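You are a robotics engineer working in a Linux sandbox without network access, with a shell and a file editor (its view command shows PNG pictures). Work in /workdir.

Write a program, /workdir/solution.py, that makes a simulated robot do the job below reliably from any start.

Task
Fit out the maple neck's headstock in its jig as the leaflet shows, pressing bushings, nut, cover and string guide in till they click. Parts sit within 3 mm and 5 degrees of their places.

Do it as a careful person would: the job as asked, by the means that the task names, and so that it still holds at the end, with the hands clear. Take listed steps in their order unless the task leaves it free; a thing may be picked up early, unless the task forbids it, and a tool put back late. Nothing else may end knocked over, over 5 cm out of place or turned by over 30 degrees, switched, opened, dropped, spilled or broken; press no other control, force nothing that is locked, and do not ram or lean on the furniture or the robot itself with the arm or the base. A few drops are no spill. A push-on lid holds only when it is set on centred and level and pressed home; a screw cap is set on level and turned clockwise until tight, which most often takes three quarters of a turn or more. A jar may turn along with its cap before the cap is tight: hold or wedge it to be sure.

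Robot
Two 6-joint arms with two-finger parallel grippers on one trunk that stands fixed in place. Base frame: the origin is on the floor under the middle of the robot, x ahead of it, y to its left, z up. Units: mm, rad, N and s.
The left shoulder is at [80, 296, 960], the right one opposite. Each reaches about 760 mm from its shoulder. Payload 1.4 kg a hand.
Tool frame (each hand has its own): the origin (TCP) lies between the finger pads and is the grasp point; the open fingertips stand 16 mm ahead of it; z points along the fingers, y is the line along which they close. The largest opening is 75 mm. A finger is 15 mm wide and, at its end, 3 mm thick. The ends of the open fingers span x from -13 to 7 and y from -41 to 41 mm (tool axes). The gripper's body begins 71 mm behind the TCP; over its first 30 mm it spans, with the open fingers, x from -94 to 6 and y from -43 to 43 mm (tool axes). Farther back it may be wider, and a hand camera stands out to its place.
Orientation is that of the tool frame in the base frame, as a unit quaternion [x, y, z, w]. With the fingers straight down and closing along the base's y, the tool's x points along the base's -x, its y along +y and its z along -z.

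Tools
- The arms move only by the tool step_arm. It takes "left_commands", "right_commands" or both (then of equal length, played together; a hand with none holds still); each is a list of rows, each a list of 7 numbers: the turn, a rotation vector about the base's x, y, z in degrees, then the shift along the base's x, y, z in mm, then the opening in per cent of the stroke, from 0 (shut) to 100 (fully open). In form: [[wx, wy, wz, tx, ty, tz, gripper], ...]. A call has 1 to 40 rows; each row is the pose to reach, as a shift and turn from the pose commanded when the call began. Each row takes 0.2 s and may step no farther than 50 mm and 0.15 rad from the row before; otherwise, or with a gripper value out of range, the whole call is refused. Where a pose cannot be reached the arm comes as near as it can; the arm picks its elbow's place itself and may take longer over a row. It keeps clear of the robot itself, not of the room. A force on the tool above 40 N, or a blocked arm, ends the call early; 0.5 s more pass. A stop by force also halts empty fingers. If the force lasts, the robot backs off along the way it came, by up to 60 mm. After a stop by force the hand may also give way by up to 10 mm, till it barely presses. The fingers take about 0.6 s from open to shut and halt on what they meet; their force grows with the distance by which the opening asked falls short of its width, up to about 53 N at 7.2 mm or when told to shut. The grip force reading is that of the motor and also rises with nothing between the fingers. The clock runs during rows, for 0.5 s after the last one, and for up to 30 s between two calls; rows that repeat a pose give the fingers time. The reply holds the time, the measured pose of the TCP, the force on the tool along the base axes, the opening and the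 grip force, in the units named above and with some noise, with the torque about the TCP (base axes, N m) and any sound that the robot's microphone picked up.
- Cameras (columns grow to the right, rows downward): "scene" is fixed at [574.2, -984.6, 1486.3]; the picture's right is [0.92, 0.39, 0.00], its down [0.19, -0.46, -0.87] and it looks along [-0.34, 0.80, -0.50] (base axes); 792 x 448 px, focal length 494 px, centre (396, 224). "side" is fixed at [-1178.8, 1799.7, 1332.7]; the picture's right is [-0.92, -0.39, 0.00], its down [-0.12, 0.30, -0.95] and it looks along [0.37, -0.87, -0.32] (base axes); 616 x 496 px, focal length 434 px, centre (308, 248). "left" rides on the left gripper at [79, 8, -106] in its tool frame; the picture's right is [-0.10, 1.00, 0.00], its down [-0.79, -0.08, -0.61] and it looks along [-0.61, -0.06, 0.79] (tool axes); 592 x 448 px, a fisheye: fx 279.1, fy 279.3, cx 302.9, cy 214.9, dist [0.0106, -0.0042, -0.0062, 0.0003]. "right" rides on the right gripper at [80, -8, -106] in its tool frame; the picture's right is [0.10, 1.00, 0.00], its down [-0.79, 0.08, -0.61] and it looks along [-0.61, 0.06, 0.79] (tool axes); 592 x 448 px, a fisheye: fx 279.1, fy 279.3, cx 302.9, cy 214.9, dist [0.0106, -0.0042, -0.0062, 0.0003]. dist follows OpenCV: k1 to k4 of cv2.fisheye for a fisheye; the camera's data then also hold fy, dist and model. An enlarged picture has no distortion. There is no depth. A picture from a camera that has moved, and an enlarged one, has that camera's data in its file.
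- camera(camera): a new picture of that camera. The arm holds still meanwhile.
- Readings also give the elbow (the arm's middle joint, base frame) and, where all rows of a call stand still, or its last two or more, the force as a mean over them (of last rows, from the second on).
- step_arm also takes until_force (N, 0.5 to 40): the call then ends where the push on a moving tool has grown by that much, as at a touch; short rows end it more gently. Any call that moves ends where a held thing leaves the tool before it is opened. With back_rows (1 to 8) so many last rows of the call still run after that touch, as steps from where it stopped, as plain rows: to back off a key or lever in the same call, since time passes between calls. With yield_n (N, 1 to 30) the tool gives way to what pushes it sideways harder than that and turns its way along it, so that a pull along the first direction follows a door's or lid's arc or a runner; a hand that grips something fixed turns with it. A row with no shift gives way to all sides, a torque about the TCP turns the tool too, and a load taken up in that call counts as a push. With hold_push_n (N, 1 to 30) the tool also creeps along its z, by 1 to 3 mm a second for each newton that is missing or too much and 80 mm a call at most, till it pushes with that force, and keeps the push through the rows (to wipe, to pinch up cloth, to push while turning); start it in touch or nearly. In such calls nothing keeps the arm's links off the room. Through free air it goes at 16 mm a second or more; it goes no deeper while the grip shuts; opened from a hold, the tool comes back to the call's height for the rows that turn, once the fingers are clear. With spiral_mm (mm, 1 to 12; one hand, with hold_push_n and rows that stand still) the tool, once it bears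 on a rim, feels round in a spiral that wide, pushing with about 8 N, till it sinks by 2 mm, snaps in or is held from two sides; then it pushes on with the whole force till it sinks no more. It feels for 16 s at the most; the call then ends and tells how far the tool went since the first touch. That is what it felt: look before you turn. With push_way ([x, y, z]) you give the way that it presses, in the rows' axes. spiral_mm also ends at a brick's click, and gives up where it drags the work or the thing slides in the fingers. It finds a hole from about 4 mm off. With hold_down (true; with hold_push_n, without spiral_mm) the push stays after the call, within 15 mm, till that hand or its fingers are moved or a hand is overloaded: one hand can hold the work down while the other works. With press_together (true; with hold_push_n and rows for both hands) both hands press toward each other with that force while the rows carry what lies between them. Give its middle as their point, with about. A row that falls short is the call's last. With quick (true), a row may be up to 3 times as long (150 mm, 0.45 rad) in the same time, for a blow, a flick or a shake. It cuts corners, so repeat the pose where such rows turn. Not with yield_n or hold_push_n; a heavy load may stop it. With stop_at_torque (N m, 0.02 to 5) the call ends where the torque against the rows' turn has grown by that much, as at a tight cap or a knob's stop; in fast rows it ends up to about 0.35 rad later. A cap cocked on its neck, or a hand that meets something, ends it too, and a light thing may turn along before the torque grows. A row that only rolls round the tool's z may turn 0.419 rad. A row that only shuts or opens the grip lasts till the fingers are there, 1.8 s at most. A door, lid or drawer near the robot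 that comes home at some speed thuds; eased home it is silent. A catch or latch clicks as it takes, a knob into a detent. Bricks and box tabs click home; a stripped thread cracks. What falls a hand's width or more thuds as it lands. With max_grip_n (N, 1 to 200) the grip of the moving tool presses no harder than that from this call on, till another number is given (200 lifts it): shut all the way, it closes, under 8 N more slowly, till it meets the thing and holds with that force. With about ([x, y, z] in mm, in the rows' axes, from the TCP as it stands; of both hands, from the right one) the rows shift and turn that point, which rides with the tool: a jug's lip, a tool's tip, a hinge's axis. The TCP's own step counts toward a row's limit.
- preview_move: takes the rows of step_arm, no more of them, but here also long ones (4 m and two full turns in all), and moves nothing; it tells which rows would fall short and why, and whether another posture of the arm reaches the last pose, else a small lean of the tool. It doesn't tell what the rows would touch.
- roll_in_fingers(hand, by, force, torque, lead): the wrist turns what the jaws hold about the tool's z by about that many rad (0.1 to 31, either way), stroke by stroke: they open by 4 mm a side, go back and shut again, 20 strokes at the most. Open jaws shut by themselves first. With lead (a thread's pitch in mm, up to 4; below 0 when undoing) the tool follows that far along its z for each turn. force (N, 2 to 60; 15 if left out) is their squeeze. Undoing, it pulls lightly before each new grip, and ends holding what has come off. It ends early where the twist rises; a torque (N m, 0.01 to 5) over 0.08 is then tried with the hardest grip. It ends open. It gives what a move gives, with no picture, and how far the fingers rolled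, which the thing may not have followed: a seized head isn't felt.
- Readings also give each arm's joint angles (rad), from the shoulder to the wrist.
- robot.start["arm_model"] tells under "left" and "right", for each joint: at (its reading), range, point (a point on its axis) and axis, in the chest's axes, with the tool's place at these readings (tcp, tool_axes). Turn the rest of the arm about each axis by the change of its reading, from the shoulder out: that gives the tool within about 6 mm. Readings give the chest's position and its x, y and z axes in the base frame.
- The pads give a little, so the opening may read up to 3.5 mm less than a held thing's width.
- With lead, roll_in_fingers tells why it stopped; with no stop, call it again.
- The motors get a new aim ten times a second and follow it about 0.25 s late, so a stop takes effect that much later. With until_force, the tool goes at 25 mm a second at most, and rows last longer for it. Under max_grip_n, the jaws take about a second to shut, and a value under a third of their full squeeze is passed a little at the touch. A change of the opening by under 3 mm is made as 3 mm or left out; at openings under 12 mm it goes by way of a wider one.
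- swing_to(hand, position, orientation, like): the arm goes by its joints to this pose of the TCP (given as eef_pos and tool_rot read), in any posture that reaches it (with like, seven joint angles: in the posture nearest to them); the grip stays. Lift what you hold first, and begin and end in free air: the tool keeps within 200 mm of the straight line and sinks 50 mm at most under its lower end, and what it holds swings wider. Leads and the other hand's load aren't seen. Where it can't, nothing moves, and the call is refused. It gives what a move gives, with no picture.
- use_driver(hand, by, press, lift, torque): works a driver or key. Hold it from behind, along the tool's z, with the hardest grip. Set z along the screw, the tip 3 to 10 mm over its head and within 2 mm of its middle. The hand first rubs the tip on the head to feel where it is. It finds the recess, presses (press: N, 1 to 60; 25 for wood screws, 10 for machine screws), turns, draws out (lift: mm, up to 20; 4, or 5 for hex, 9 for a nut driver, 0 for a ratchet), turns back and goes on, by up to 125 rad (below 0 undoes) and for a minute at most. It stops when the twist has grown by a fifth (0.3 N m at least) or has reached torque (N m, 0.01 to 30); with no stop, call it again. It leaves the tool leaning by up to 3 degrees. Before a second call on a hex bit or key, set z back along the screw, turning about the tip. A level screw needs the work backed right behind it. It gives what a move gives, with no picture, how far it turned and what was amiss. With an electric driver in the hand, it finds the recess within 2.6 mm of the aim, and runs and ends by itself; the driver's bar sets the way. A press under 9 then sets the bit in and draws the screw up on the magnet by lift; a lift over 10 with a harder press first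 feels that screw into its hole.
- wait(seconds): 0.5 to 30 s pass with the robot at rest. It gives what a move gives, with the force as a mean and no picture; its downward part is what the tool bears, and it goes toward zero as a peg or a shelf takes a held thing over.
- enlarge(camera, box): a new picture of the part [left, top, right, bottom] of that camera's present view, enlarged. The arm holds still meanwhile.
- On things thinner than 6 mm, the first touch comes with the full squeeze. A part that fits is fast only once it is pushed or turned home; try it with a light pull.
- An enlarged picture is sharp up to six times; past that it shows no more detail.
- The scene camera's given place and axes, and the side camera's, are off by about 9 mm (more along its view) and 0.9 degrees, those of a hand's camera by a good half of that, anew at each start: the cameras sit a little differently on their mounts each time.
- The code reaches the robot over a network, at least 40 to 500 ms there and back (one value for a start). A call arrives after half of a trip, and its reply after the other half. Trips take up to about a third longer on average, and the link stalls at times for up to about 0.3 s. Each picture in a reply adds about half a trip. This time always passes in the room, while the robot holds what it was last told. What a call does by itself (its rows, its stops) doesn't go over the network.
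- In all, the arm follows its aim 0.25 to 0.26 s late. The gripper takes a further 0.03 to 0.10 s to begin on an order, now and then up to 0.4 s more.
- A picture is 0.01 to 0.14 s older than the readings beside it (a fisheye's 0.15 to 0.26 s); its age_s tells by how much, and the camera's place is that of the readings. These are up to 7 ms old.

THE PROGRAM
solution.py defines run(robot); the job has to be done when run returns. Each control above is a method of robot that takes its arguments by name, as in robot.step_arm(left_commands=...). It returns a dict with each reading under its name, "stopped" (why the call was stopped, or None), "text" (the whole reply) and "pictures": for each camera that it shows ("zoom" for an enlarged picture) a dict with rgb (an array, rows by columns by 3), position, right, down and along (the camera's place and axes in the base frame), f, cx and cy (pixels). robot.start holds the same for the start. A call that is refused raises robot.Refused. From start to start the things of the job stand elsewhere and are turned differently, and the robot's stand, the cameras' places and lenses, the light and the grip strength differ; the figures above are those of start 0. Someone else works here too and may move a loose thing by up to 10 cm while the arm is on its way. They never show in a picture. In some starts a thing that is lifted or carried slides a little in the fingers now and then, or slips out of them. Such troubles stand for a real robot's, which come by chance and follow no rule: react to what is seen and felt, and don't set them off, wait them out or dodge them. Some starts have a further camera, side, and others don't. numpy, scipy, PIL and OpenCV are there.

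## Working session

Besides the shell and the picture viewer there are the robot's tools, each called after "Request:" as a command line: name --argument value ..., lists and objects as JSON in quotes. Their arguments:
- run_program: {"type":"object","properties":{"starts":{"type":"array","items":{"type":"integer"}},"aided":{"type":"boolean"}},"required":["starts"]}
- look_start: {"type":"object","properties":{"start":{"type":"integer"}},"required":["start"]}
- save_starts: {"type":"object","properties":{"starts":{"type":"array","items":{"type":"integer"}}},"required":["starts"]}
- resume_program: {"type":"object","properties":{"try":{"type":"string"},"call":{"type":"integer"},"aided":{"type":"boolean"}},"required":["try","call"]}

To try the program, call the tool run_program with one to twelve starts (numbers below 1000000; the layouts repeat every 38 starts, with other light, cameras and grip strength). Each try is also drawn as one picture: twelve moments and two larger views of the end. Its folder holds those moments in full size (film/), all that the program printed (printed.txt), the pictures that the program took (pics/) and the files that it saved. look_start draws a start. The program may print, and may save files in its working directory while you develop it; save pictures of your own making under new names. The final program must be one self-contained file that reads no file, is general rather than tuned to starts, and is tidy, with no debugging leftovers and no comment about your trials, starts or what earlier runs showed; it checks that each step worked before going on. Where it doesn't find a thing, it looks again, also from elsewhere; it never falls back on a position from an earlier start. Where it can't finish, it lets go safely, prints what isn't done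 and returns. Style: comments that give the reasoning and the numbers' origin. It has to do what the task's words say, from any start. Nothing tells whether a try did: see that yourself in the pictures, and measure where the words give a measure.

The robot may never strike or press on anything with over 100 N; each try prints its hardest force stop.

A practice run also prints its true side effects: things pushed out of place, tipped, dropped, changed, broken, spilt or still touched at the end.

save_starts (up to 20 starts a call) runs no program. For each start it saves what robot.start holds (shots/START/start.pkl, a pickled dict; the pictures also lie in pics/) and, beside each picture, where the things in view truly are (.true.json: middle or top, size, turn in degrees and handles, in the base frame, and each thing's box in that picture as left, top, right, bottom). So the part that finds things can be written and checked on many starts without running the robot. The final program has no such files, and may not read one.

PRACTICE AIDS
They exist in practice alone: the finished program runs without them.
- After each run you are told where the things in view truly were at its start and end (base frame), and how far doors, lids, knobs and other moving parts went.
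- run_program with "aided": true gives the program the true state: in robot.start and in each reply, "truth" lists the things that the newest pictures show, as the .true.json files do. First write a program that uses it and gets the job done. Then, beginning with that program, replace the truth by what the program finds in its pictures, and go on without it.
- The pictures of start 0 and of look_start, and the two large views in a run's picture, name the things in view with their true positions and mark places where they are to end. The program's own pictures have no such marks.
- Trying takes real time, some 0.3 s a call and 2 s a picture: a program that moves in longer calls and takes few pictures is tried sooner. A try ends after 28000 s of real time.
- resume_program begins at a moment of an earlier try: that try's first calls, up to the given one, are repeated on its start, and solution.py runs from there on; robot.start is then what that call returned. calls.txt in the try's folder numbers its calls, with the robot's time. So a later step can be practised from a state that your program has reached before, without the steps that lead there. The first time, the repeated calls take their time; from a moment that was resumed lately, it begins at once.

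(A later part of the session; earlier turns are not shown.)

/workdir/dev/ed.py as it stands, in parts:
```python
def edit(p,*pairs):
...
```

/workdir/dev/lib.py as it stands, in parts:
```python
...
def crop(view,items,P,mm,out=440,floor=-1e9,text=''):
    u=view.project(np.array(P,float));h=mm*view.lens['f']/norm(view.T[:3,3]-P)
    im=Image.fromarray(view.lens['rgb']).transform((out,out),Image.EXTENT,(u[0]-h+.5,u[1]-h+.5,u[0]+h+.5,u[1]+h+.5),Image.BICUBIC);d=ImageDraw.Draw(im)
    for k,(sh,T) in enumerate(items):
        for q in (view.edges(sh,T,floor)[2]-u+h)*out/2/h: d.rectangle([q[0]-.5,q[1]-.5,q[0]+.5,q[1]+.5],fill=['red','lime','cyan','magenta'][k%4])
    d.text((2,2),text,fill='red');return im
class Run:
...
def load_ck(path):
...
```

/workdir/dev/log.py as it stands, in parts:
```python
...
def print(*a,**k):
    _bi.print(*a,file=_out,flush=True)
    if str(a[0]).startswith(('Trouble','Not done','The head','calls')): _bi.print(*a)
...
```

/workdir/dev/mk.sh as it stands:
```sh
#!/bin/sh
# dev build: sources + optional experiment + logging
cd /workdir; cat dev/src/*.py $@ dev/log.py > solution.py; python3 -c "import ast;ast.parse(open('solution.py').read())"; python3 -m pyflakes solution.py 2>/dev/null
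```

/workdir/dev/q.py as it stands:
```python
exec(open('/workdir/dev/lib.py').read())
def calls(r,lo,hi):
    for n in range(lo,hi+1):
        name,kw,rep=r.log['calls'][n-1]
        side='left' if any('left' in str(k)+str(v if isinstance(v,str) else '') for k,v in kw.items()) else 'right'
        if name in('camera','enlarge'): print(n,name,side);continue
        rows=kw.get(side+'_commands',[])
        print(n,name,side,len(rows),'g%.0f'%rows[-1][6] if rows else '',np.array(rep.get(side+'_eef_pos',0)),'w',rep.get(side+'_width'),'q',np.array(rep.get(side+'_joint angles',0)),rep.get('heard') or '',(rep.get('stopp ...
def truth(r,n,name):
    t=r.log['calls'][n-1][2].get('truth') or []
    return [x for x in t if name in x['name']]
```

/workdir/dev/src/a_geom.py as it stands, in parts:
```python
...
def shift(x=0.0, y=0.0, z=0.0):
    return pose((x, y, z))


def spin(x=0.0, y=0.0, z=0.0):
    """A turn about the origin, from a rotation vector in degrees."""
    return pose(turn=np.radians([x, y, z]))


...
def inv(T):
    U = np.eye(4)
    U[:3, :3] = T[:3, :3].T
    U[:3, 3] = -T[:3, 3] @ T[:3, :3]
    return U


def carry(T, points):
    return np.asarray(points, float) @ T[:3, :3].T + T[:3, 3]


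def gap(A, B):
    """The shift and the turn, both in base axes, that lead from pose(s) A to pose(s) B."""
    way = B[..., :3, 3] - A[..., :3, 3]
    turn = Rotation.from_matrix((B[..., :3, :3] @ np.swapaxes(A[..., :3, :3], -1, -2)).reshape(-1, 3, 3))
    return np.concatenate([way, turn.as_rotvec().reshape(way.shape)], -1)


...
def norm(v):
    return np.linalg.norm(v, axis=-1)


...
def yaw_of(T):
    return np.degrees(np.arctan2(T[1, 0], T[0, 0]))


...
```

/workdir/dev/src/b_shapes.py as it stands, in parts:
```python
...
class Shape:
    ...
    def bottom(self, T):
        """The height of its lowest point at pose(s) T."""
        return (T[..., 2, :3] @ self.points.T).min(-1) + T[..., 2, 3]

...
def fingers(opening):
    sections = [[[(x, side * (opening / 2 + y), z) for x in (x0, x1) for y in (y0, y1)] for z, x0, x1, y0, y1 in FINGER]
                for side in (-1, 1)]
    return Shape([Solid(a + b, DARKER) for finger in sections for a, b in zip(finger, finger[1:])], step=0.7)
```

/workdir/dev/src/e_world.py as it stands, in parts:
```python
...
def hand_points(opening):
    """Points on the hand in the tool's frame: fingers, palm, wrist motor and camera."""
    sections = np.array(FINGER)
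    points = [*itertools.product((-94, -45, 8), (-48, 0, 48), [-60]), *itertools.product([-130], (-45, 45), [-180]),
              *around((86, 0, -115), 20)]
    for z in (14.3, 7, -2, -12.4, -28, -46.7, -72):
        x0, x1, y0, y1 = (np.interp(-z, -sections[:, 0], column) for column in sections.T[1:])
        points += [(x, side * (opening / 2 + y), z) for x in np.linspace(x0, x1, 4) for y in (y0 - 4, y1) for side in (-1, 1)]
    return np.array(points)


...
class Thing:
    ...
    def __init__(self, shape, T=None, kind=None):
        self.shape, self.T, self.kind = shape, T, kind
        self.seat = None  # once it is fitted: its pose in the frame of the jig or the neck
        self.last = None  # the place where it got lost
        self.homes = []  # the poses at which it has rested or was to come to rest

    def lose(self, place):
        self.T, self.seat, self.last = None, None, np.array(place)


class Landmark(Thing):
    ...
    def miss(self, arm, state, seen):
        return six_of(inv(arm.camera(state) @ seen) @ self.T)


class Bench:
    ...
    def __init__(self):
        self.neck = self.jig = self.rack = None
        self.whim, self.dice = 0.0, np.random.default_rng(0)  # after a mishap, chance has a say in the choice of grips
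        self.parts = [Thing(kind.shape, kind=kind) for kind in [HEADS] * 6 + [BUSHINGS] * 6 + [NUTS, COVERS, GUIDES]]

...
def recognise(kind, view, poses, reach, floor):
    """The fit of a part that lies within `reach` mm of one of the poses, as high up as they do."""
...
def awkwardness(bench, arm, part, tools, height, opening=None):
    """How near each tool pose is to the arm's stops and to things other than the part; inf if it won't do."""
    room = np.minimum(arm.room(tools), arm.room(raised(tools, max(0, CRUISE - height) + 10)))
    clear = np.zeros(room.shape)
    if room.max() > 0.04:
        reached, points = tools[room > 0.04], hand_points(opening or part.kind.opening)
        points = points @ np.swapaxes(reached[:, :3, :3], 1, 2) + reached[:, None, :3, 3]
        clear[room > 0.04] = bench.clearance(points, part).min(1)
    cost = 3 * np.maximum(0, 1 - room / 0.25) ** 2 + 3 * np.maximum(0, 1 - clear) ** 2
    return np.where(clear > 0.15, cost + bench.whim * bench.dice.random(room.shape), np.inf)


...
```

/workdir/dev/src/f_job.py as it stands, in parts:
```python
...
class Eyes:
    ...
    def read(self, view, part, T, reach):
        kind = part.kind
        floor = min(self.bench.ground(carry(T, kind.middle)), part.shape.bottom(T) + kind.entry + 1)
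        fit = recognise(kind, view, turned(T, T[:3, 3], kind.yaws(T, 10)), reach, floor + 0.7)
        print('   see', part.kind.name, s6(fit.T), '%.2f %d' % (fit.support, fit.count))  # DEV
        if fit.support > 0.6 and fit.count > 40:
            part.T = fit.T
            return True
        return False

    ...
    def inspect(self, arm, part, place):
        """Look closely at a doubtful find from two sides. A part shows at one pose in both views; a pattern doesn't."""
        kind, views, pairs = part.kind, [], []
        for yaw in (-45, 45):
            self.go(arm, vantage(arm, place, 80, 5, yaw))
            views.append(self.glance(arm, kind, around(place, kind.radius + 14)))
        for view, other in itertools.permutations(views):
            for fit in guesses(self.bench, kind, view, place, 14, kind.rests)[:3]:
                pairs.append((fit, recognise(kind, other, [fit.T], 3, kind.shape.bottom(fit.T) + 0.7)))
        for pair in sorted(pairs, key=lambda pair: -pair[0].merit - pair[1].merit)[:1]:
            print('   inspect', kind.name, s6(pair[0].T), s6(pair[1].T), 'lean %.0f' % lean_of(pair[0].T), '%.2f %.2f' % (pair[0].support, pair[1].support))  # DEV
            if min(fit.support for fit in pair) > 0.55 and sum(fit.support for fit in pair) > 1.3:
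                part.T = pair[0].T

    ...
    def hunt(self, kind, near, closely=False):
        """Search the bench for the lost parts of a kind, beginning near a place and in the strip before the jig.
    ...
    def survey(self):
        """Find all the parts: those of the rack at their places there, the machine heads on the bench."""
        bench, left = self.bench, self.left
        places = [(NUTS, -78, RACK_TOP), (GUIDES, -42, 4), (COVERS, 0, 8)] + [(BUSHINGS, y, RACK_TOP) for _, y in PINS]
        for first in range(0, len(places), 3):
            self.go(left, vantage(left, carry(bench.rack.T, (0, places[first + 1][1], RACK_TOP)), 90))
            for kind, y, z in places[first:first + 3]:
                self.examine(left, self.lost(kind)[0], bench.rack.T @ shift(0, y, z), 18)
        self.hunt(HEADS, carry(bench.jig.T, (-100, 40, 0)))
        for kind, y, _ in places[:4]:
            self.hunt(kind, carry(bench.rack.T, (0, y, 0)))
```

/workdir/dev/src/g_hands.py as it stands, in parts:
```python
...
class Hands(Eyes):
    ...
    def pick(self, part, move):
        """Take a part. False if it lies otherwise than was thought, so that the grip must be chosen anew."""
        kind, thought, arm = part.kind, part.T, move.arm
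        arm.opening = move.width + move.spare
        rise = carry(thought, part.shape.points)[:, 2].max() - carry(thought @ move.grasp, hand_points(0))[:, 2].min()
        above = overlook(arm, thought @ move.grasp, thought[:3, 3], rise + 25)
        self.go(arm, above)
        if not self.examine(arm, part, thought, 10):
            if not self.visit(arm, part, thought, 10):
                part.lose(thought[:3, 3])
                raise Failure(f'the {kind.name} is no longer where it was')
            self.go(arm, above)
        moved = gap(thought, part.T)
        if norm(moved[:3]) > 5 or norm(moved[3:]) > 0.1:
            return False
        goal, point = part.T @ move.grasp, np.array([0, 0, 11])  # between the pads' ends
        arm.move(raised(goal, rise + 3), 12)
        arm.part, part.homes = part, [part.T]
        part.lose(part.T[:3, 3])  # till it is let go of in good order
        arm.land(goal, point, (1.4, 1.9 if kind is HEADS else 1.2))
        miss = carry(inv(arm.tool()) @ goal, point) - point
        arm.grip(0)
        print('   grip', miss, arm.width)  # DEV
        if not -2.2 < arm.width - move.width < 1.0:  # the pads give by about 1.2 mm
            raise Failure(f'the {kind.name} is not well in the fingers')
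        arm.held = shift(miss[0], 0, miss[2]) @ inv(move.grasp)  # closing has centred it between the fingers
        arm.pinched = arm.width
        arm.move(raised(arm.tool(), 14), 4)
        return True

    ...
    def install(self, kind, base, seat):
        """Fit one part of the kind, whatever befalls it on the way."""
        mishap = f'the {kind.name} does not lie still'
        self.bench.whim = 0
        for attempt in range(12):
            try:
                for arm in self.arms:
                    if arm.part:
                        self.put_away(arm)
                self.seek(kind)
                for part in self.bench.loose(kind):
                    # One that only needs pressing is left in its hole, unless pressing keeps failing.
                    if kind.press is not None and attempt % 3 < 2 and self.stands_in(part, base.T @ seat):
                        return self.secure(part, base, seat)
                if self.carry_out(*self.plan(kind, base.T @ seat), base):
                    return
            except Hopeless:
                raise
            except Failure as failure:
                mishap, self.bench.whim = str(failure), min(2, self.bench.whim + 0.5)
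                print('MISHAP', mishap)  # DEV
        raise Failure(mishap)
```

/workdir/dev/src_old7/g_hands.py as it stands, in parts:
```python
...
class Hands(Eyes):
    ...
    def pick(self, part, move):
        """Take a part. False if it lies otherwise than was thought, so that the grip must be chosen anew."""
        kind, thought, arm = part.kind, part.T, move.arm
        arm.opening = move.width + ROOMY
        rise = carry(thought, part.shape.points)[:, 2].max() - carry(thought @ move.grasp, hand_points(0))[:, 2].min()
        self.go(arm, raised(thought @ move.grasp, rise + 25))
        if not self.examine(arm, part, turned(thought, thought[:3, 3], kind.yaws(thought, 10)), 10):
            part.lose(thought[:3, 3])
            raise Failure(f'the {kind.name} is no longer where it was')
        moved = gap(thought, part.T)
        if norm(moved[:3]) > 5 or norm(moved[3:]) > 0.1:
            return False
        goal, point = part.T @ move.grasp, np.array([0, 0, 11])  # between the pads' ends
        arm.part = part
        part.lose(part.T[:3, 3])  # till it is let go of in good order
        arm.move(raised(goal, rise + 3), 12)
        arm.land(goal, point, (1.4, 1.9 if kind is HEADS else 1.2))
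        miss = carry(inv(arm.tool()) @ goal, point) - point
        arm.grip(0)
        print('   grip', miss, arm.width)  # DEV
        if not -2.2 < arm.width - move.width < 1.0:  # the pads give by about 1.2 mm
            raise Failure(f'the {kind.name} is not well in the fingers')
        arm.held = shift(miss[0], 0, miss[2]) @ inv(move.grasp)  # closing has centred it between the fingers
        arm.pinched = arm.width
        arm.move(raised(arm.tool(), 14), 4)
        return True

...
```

```bash
cd /workdir; cat > /tmp/a.py <<'E'
exec(open('/workdir/dev/q.py').read())
r=Run('/workdir/runs/052_start125')
for n in range(1900,2003):
    t=truth(r,n,'guide')
    if t: print(n,t[0]['centre'],t[0]['yaw'],t[0]['tilt'])
job=load_ck('/workdir/runs/052_start125/ck_6.pkl');a=job.right
for nt in r.log['notes']:
    if nt['kind']=='run' and nt['n']>960 and 'grip' in nt['who'] and 'pick' in nt['who']:
        T=nt['tool'];print(nt['n'],nt['side'],T[:3,3],T[:3,2],'low tip',carry(T,fingers(0).points)[:,2].min(),r.log['calls'][nt['n']-1][2][nt['side']+'_eef_pos'])
E
python3 /tmp/a.py | cut -c1-200; python3 -c "
from PIL import Image
im=Image.open('/workdir/runs/052_start125/film/11_3707s.png');print(im.size);im.save('/workdir/v/a.png')"
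```

```text
1900 [423.0, -153.0, 744.0] -77.0 73
1901 [423.0, -153.0, 744.0] -77.0 73
1902 [423.0, -153.0, 744.0] -77.0 73
1903 [423.0, -153.0, 744.0] -77.0 73
1904 [423.0, -153.0, 744.0] -77.0 73
1905 [423.0, -153.0, 744.0] -77.0 73
1906 [423.0, -153.0, 744.0] -77.0 73
1907 [423.0, -153.0, 744.0] -77.0 73
1908 [423.0, -153.0, 744.0] -77.0 73
1909 [423.0, -153.0, 744.0] -77.0 73
1910 [423.0, -153.0, 744.0] -77.0 73
1911 [423.0, -153.0, 744.0] -77.0 73
1912 [423.0, -153.0, 744.0] -77.0 73
1913 [423.0, -153.0, 744.0] -77.0 73
1914 [423.0, -153.0, 744.0] -77.0 73
1915 [423.0, -153.0, 744.0] -77.0 73
1916 [423.0, -153.0, 744.0] -77.0 73
1917 [423.0, -153.0, 744.0] -77.0 73
1918 [423.0, -153.0, 744.0] -77.0 73
1919 [423.0, -153.0, 744.0] -77.0 73
1920 [423.0, -153.0, 744.0] -77.0 73
1921 [423.0, -153.0, 744.0] -77.0 73
1922 [423.0, -153.0, 744.0] -77.0 73
1923 [423.0, -153.0, 744.0] -77.0 73
1924 [423.0, -153.0, 744.0] -77.0 73
1925 [423.0, -153.0, 744.0] -77.0 73
1926 [423.0, -153.0, 744.0] -77.0 73
1927 [423.0, -153.0, 744.0] -77.0 73
1928 [423.0, -153.0, 744.0] -77.0 73
1929 [423.0, -153.0, 744.0] -77.0 73
1930 [423.0, -153.0, 744.0] -77.0 73
1931 [423.0, -153.0, 744.0] -77.0 73
1932 [423.0, -153.0, 744.0] -77.0 73
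1933 [423.0, -153.0, 744.0] -77.0 73
1934 [423.0, -153.0, 744.0] -77.0 73
1935 [423.0, -153.0, 744.0] -77.0 73
1936 [423.0, -153.0, 744.0] -77.0 73
1937 [423.0, -153.0, 744.0] -77.0 73
1938 [423.0, -153.0, 744.0] -77.0 73
1939 [423.0, -153.0, 744.0] -77.0 73
1940 [423.0, -153.0, 744.0] -77.0 73
1941 [423.0, -153.0, 744.0] -77.0 73
1942 [423.0, -153.0, 744.0] -77.0 73
1943 [423.0, -153.0, 744.0] -77.0 73
1944 [423.0, -153.0, 744.0] -77.0 73
1945 [423.0, -153.0, 744.0] -77.0 73
1946 [423.0, -153.0, 744.0] -77.0 73
1947 [423.0, -153.0, 744.0] -77.0 73
1948 [423.0, -153.0, 744.0] -77.0 73
1949 [423.0, -153.0, 744.0] -77.0 73
1950 [423.0, -153.0, 744.0] -77.0 73
1951 [423.0, -153.0, 744.0] -77.0 73
1952 [423.0, -153.0, 744.0] -77.0 73
1953 [423.0, -153.0, 744.0] -77.0 73
1954 [423.0, -153.0, 744.0] -77.0 73
1955 [423.0, -153.0, 744.0] -77.0 73
1956 [423.0, -153.0, 744.0] -77.0 73
1957 [423.0, -153.0, 744.0] -77.0 73
1958 [423.0, -153.0, 744.0] -77.0 73
1959 [423.0, -153.0, 744.0] -77.0 73
1960 [423.0, -153.0, 744.0] -77.0 73
1961 [423.0, -153.0, 744.0] -77.0 73
1962 [423.0, -153.0, 744.0] -77.0 73
1963 [423.0, -153.0, 744.0] -77.0 73
1964 [423.0, -153.0, 744.0] -77.0 73
1965 [423.0, -153.0, 744.0] -77.0 73
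1966 [423.0, -153.0, 744.0] -77.0 73
1967 [423.0, -153.0, 744.0] -77.0 73
1968 [423.0, -153.0, 744.0] -77.0 73
1969 [423.0, -153.0, 744.0] -77.0 73
1970 [423.0, -153.0, 744.0] -77.0 73
1971 [423.0, -153.0, 744.0] -77.0 73
1972 [423.0, -153.0, 744.0] -77.0 73
1973 [423.0, -153.0, 744.0] -77.0 73
1974 [423.0, -153.0, 744.0] -77.0 73
1975 [423.0, -153.0, 744.0] -77.0 73
1976 [423.0, -153.0, 744.0] -77.0 73
1977 [423.0, -153.0, 744.0] -77.0 73
1978 [423.0, -153.0, 744.0] -77.0 73
1979 [423.0, -153.0, 744.0] -77.0 73
1980 [423.0, -153.0, 744.0] -77.0 73
1981 [423.0, -153.0, 744.0] -77.0 73
1982 [423.0, -153.0, 744.0] -77.0 73
1983 [423.0, -153.0, 744.0] -77.0 73
1984 [423.0, -153.0, 744.0] -77.0 73
1985 [423.0, -153.0, 744.0] -77.0 73
1986 [423.0, -153.0, 744.0] -77.0 73
1987 [423.0, -153.0, 744.0] -77.0 73
1988 [423.0, -153.0, 744.0] -77.0 73
1989 [423.0, -153.0, 744.0] -77.0 73
1990 [423.0, -153.0, 744.0] -77.0 73
1991 [423.0, -153.0, 744.0] -77.0 73
1992 [423.0, -153.0, 744.0] -77.0 73
1993 [423.0, -153.0, 744.0] -77.0 73
1994 [423.0, -153.0, 744.0] -77.0 73
1995 [423.0, -153.0, 744.0] -77.0 73
1996 [423.0, -153.0, 744.0] -77.0 73
1997 [423.0, -153.0, 744.0] -77.0 73
1998 [423.0, -153.0, 744.0] -77.0 73
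1999 [423.0, -153.0, 744.0] -77.0 73
2000 [423.0, -153.0, 744.0] -77.0 73
2001 [423.0, -153.0, 744.0] -77.0 73
2002 [423.0, -153.0, 744.0] -77.0 73
967 right [429.3  -28.   769.18] [ 0.08  0.05 -1.  ] low tip 754.37489431843 [422.0, -30.8, 771.4]
999 right [ 475.18 -160.8   758.18] [ 0.15 -0.45 -0.88] low tip 742.7643378864298 [468.4, -163.7, 755.9]
1010 right [ 471.81 -159.28  755.68] [ 0.42 -0.6  -0.68] low tip 741.5416734825712 [465.8, -163.1, 749.7]
1040 right [ 470.3  -160.81  754.89] [ 0.43 -0.55 -0.71] low tip 740.5183041646502 [464.5, -164.1, 748.9]
1075 right [ 472.12 -164.98  757.35] [ 0.35 -0.31 -0.89] low tip 741.8007577240717 [465.9, -166.6, 754.1]
1118 right [ 471.02 -163.25  756.09] [ 0.38 -0.48 -0.79] low tip 741.1972119048494 [464.9, -165.9, 751.2]
1155 right [ 471.64 -162.91  757.15] [ 0.45 -0.51 -0.73] low tip 742.5178755868274 [465.9, -165.9, 751.2]
1193 right [ 475.51 -162.14  758.94] [ 0.37 -0.39 -0.84] low tip 743.5878988755684 [469.4, -164.3, 754.8]
1234 right [ 470.35 -162.17  755.41] [ 0.44 -0.56 -0.7 ] low tip 741.1492737226689 [464.5, -165.5, 749.3]
1271 right [ 473.44 -165.94  756.8 ] [ 0.33 -0.32 -0.89] low tip 741.2959752260967 [467.2, -167.6, 753.7]
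1379 right [ 472.54 -163.92  754.35] [ 0.44 -0.58 -0.69] low tip 740.1924711101299 [466.6, -167.5, 748.1]
(640, 400)
```

View /workdir/v/a.png

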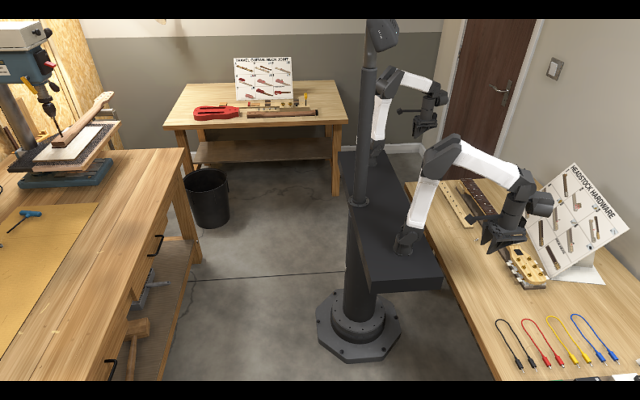

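```bash
cd /workdir; ls runs/052_start125/film runs/052_start125; cat > /tmp/a.py <<'E'
exec(open('/workdir/dev/q.py').read())
r=Run('/workdir/runs/052_start125')
for n,(name,kw,rep) in enumerate(r.log['calls'],1):
    if 'time_s' in rep and any(abs(rep['time_s']-t)<3 for t in (2900,3219)): print(n,rep['time_s'],rep.get('right_eef_pos'))
for x in r.log['calls'][1982][2]['truth']:
    if 'head' not in x['name'] and 'bush' not in x['name']: print(x)
E
python3 /tmp/a.py | cut -c1-200
```

```text
runs/052_start125:
calls.txt
ck_1.pkl
ck_2.pkl
ck_3.pkl
ck_4.pkl
ck_5.pkl
ck_6.pkl
dev.txt
film
film.png
log.pkl
pics
printed.txt
solution.py

runs/052_start125/film:
00_0s.png
01_90s.png
02_162s.png
03_320s.png
04_634s.png
05_969s.png
06_1196s.png
07_1640s.png
08_2238s.png
09_2900s.png
10_3219s.png
11_3707s.png
1551 2897.8 [427.7, -152.9, 769.7]
1552 2899.5 [427.5, -152.7, 768.9]
1553 2901.2 [427.4, -152.9, 769.2]
1554 2902.8 [427.2, -153.0, 769.2]
1720 3219.3 [427.7, -153.5, 795.9]
1722 3221.2 [426.1, -156.3, 773.2]
{'name': 'fretted maple neck', 'centre': [526.0, -99.0, 784.0], 'size': [646.0, 72.0, 27.0], 'yaw': -90.0, 'tilt': 0, 'foot_top_z': [770.0, 797.0]}
{'name': 'truss rod cover', 'centre': [526.0, -278.0, 783.0], 'size': [30.0, 24.0, 11.0], 'yaw': -89.0, 'tilt': 0, 'foot_top_z': [778.0, 789.0]}
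{'name': 'silver string guide', 'centre': [423.0, -153.0, 744.0], 'size': [12.0, 12.0, 19.0], 'yaw': -77.0, 'tilt': 73, 'foot_top_z': [735.0, 754.0]}
{'name': 'white string nut', 'centre': [526.0, -239.0, 797.0], 'size': [6.0, 43.0, 11.0], 'yaw': 90.0, 'tilt': 0, 'foot_top_z': [791.0, 802.0]}
```

```bash
cd /workdir; python3 -c "
from PIL import Image
ims=[Image.open('/workdir/runs/052_start125/film/'+f).crop((400,120,600,300)).resize((800,720),Image.LANCZOS) for f in ('09_2900s.png','10_3219s.png')]
M=Image.new('RGB',(1600,720));M.paste(ims[0],(0,0));M.paste(ims[1],(800,0));M.save('/workdir/v/a.png')"
```

```text
(no output)
```

View /workdir/v/a.png

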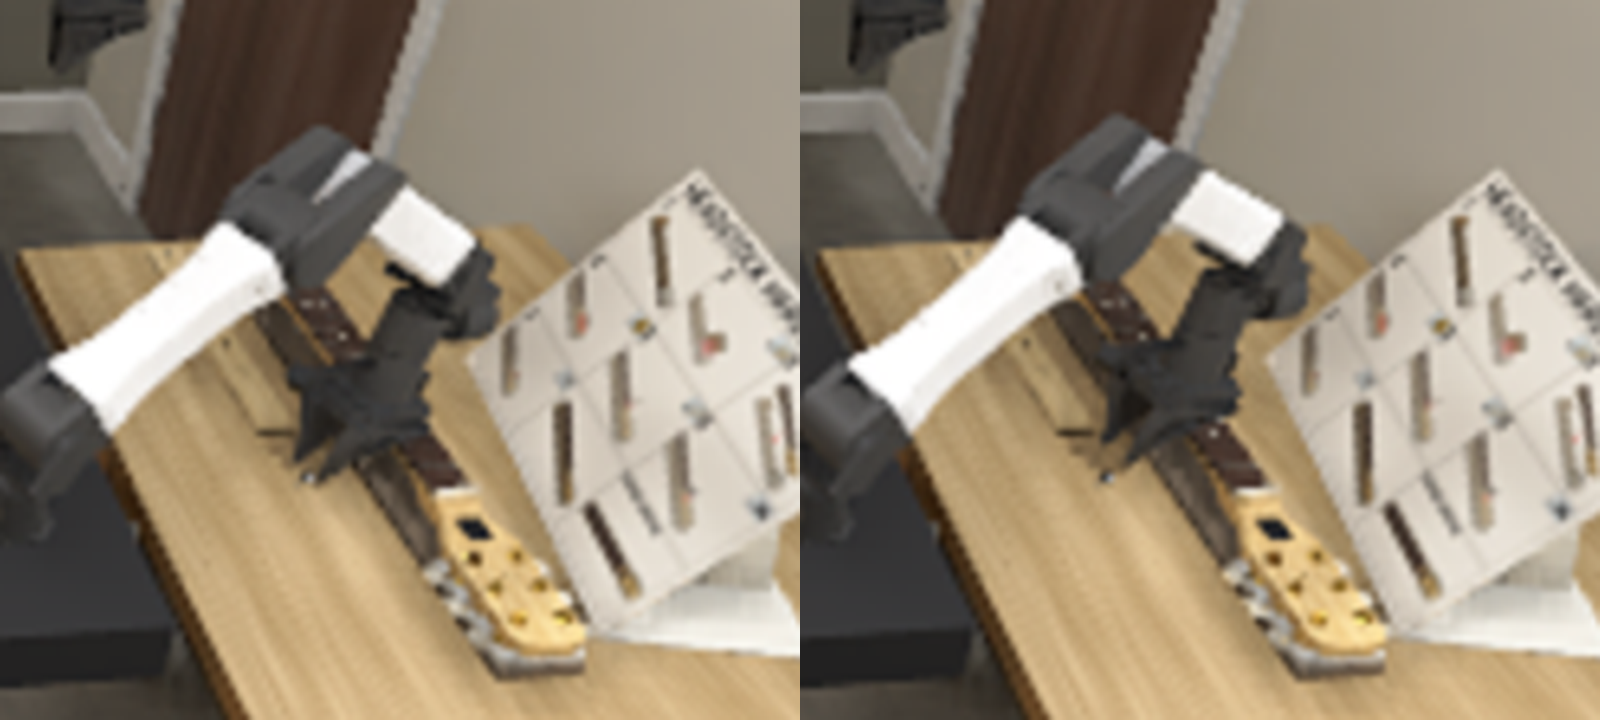

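```bash
cd /workdir; cp -r dev/src dev/src_old9; cat dev/src/a_geom.py; cat dev/ed.py
```

```text
"""Fit out a guitar neck's headstock in its jig."""
import collections
import contextlib
import dataclasses
import functools
import itertools

import cv2
import numpy as np
from scipy.spatial import ConvexHull
from scipy.spatial.transform import Rotation


class Failure(Exception):
    """A step did not work."""


class Hopeless(Failure):
    """Trying the same again won't help."""


class Stopped(Failure):
    """The robot has ended a move early."""


# --------------------------------------------------------------------------- poses (4 x 4)

def pose(place=(0, 0, 0), turn=(0, 0, 0)):
    T = np.eye(4)
    T[:3, :3] = cv2.Rodrigues(np.array(turn, float))[0]
    T[:3, 3] = place
    return T


def shift(x=0.0, y=0.0, z=0.0):
    return pose((x, y, z))


def spin(x=0.0, y=0.0, z=0.0):
    """A turn about the origin, from a rotation vector in degrees."""
    return pose(turn=np.radians([x, y, z]))


def raised(T, height):
    return shift(z=height) @ T


def nudge(six):
    return pose(six[:3], six[3:6])


def six_of(T):
    return np.r_[T[:3, 3], Rotation.from_matrix(T[:3, :3]).as_rotvec()]


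def inv(T):
    U = np.eye(4)
    U[:3, :3] = T[:3, :3].T
    U[:3, 3] = -T[:3, 3] @ T[:3, :3]
    return U


def carry(T, points):
    return np.asarray(points, float) @ T[:3, :3].T + T[:3, 3]


def gap(A, B):
    """The shift and the turn, both in base axes, that lead from pose(s) A to pose(s) B."""
    way = B[..., :3, 3] - A[..., :3, 3]
    turn = Rotation.from_matrix((B[..., :3, :3] @ np.swapaxes(A[..., :3, :3], -1, -2)).reshape(-1, 3, 3))
    return np.concatenate([way, turn.as_rotvec().reshape(way.shape)], -1)


def between(A, B, step=20.0, count=None):
    """Evenly spaced poses on the straight way from A (left out) to B."""
    way = gap(A, B)
    count = count or int(max(norm(way[:3]) / step, norm(way[3:]) / 0.1)) + 1
    poses = []
    for part in np.arange(1, count + 1) / count:
        T = pose(turn=part * way[3:]) @ A
        T[:3, 3] = A[:3, 3] + part * way[:3]
        poses.append(T)
    return poses


def norm(v):
    return np.linalg.norm(v, axis=-1)


def unit(v):
    return v / np.maximum(norm(v), 1e-9)[..., None]


def yaw_of(T):
    return np.degrees(np.arctan2(T[1, 0], T[0, 0]))


def lean_of(T):
    """The angle between the pose's z axis and the vertical, in degrees."""
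    return np.degrees(np.arccos(np.clip(T[2, 2], -1, 1)))


def wrap(degrees, period=360):
    return (degrees + period / 2) % period - period / 2

def edit(p,*pairs):
    p='/workdir/dev/src/'+p if '/' not in p else p
    s=open(p).read()
    for a,b in pairs:
        if isinstance(a,tuple):
            i=s.index(a[0]);j=s.index(a[1],i) if a[1] else len(s);s=s[:i]+b+s[j:]
        else:
            assert s.count(a)==1,(p,a,s.count(a))
            s=s.replace(a,b)
    open(p,'w').write(s)
```

```bash
cd /workdir; cat > /tmp/e.py <<'E'
exec(open('/workdir/dev/ed.py').read())
edit('e_world.py',
("""    for z in (14.3, 7, -2, -12.4, -28, -46.7, -72):
        x0, x1, y0, y1 = (np.interp(-z, -sections[:, 0], column) for column in sections.T[1:])
""","""    for z in (14.3, 7, -2, -12.4, -24, -35, -46.7, -72):
        x0, x1, y0, y1 = (np.interp(-z, -sections[:, 0], column) for column in sections.T[1:])
        x0 = min(x0, 1.1 * (z + 72) - 94)  # the back edge counts as running straight to the palm's corner
"""),
("""        self.whim, self.dice = 0.0, np.random.default_rng(0)  # after a mishap, chance has a say in the choice of grips
""","""        # After a mishap, chance has a say in the choice of grips, and tool poses that have failed are shunned.
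        self.whim, self.dice, self.shunned = 0.0, np.random.default_rng(0), []
"""),
("""    return np.where(clear > 0.15, cost + bench.whim""","""    for way in (gap(failed, tools) for failed in bench.shunned):
        cost += 1.5 * ((norm(way[..., :3]) < 15) & (norm(way[..., 3:]) < 0.35))
    return np.where(clear > 0.15, cost + bench.whim"""),
("""        self.homes = []  # the poses at which it has rested or was to come to rest
""","""        self.homes = []  # its pose at the outset, and those in the seats that it was bound for
        self.doubts = 0  # how often in a row it has seemed to lie otherwise than was thought
"""))
edit('f_job.py',
("""            part.T = fit.T
            return True""","""            part.T = fit.T @ spin(z=-yaw_of(inv(T) @ fit.T) * kind.round)  # a round part's roll doesn't show
            return True"""),
("""                pairs.append((fit, recognise(kind, other, [fit.T], 3, kind.shape.bottom(fit.T) + 0.7)))
""","""                again = recognise(kind, other, [fit.T], 3, kind.shape.bottom(fit.T) + 0.7)
                if norm(carry(again.T, kind.middle) - carry(fit.T, kind.middle)) < 2.5:
                    pairs.append((fit, again))
"""),
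("""            self.hunt(kind, carry(bench.rack.T, (0, y, 0)))
""","""            self.hunt(kind, carry(bench.rack.T, (0, y, 0)))
        for part in bench.parts:
            part.homes = [] if part.T is None else [part.T]
"""))
edit('g_hands.py',
("""        if norm(moved[:3]) > 5 or norm(moved[3:]) > 0.1:
            return False
""","""        part.doubts = part.doubts + 1 if norm(moved[:3]) > 5 or norm(moved[3:]) > 0.1 else 0
        if part.doubts > 1:  # views that keep disagreeing show it lying on another side
            self.inspect(arm, part, carry(part.T, kind.middle))
        if part.doubts:
            return False
"""),
("""        arm.part, part.homes = part, [part.T]
        part.lose(part.T[:3, 3])  # till it is let go of in good order
""","""        arm.part = part
        part.lose(part.T[:3, 3])  # till it is let go of in good order
        self.bench.shunned.append(goal)  # till it has proved good
"""),
("""        arm.held = shift(miss[0], 0, miss[2])""","""        self.bench.shunned.pop()
        arm.held = shift(miss[0], 0, miss[2])"""),
("""        self.bench.whim = 0
""","""        self.bench.whim, self.bench.shunned = 0, []
"""))
E
python3 /tmp/e.py; grep -n "homes" dev/src/*.py; sh dev/mk.sh; cat dev/stat.py
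```

```text
dev/src/e_world.py:114:        self.homes = []  # its pose at the outset, and those in the seats that it was bound for
dev/src/f_job.py:217:                for T in part.homes[::-1]:
dev/src/f_job.py:235:            part.homes = [] if part.T is None else [part.T]
dev/src/g_hands.py:320:        part.homes.append(raised(goal, 0 if part.kind.press is None else 2))
import sys,glob,re
for d in sorted(sum([glob.glob('/workdir/runs/%s*'%a) for a in sys.argv[1:]],[])):
    try: L=open(d+'/dev.txt').read().split('\n')
    except FileNotFoundError: L=open(d+'/printed.txt').read().split('\n')
    out=[];cur=None;notes=[]
    for l in L:
        if l.startswith('move '):
            k=l.split()[1][0]+('' if 'True' in l else '>');cur=[k.replace('m','h').replace('t','c').replace('s','g'),0,''];out.append(cur)
        elif l.startswith('neck grip right'): cur=['N',0,''];out.append(cur)
        elif l.startswith('   sink') or l.startswith('   miss'): cur[1]+=1
        elif l.startswith('   press') and 'True' in l: cur[2]+='@'+l.split()[1]
        elif 'SLID' in l: cur[2]+='s'
        elif 'MISHAP' in l:
            notes.append(l[7:90])
            if cur: cur[2]+='!'
        elif l.startswith(('Stopped','Trouble','Not done','Traceback','The headstock','calls ')): notes.append(l[:110])
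    print(d.split('/')[-1],' '.join('%s%s%s'%(k,n or '',x) for k,n,x in out));print('      ',' | '.join(notes[-8:]))
```

```bash
cd /workdir; cat > /tmp/e.py <<'E'
exec(open('/workdir/dev/ed.py').read())
edit('g_hands.py',
("""        if part.doubts > 1:  # views that keep disagreeing show it lying on another side
            self.inspect(arm, part, carry(part.T, kind.middle))
""","""        if part.doubts > 1:  # when views keep disagreeing, it lies on another side and must be made out anew
            part.lose(part.T[:3, 3])
"""))
E
python3 /tmp/e.py; sh dev/mk.sh; grep -c _DROP solution.py
```

```text
0
```

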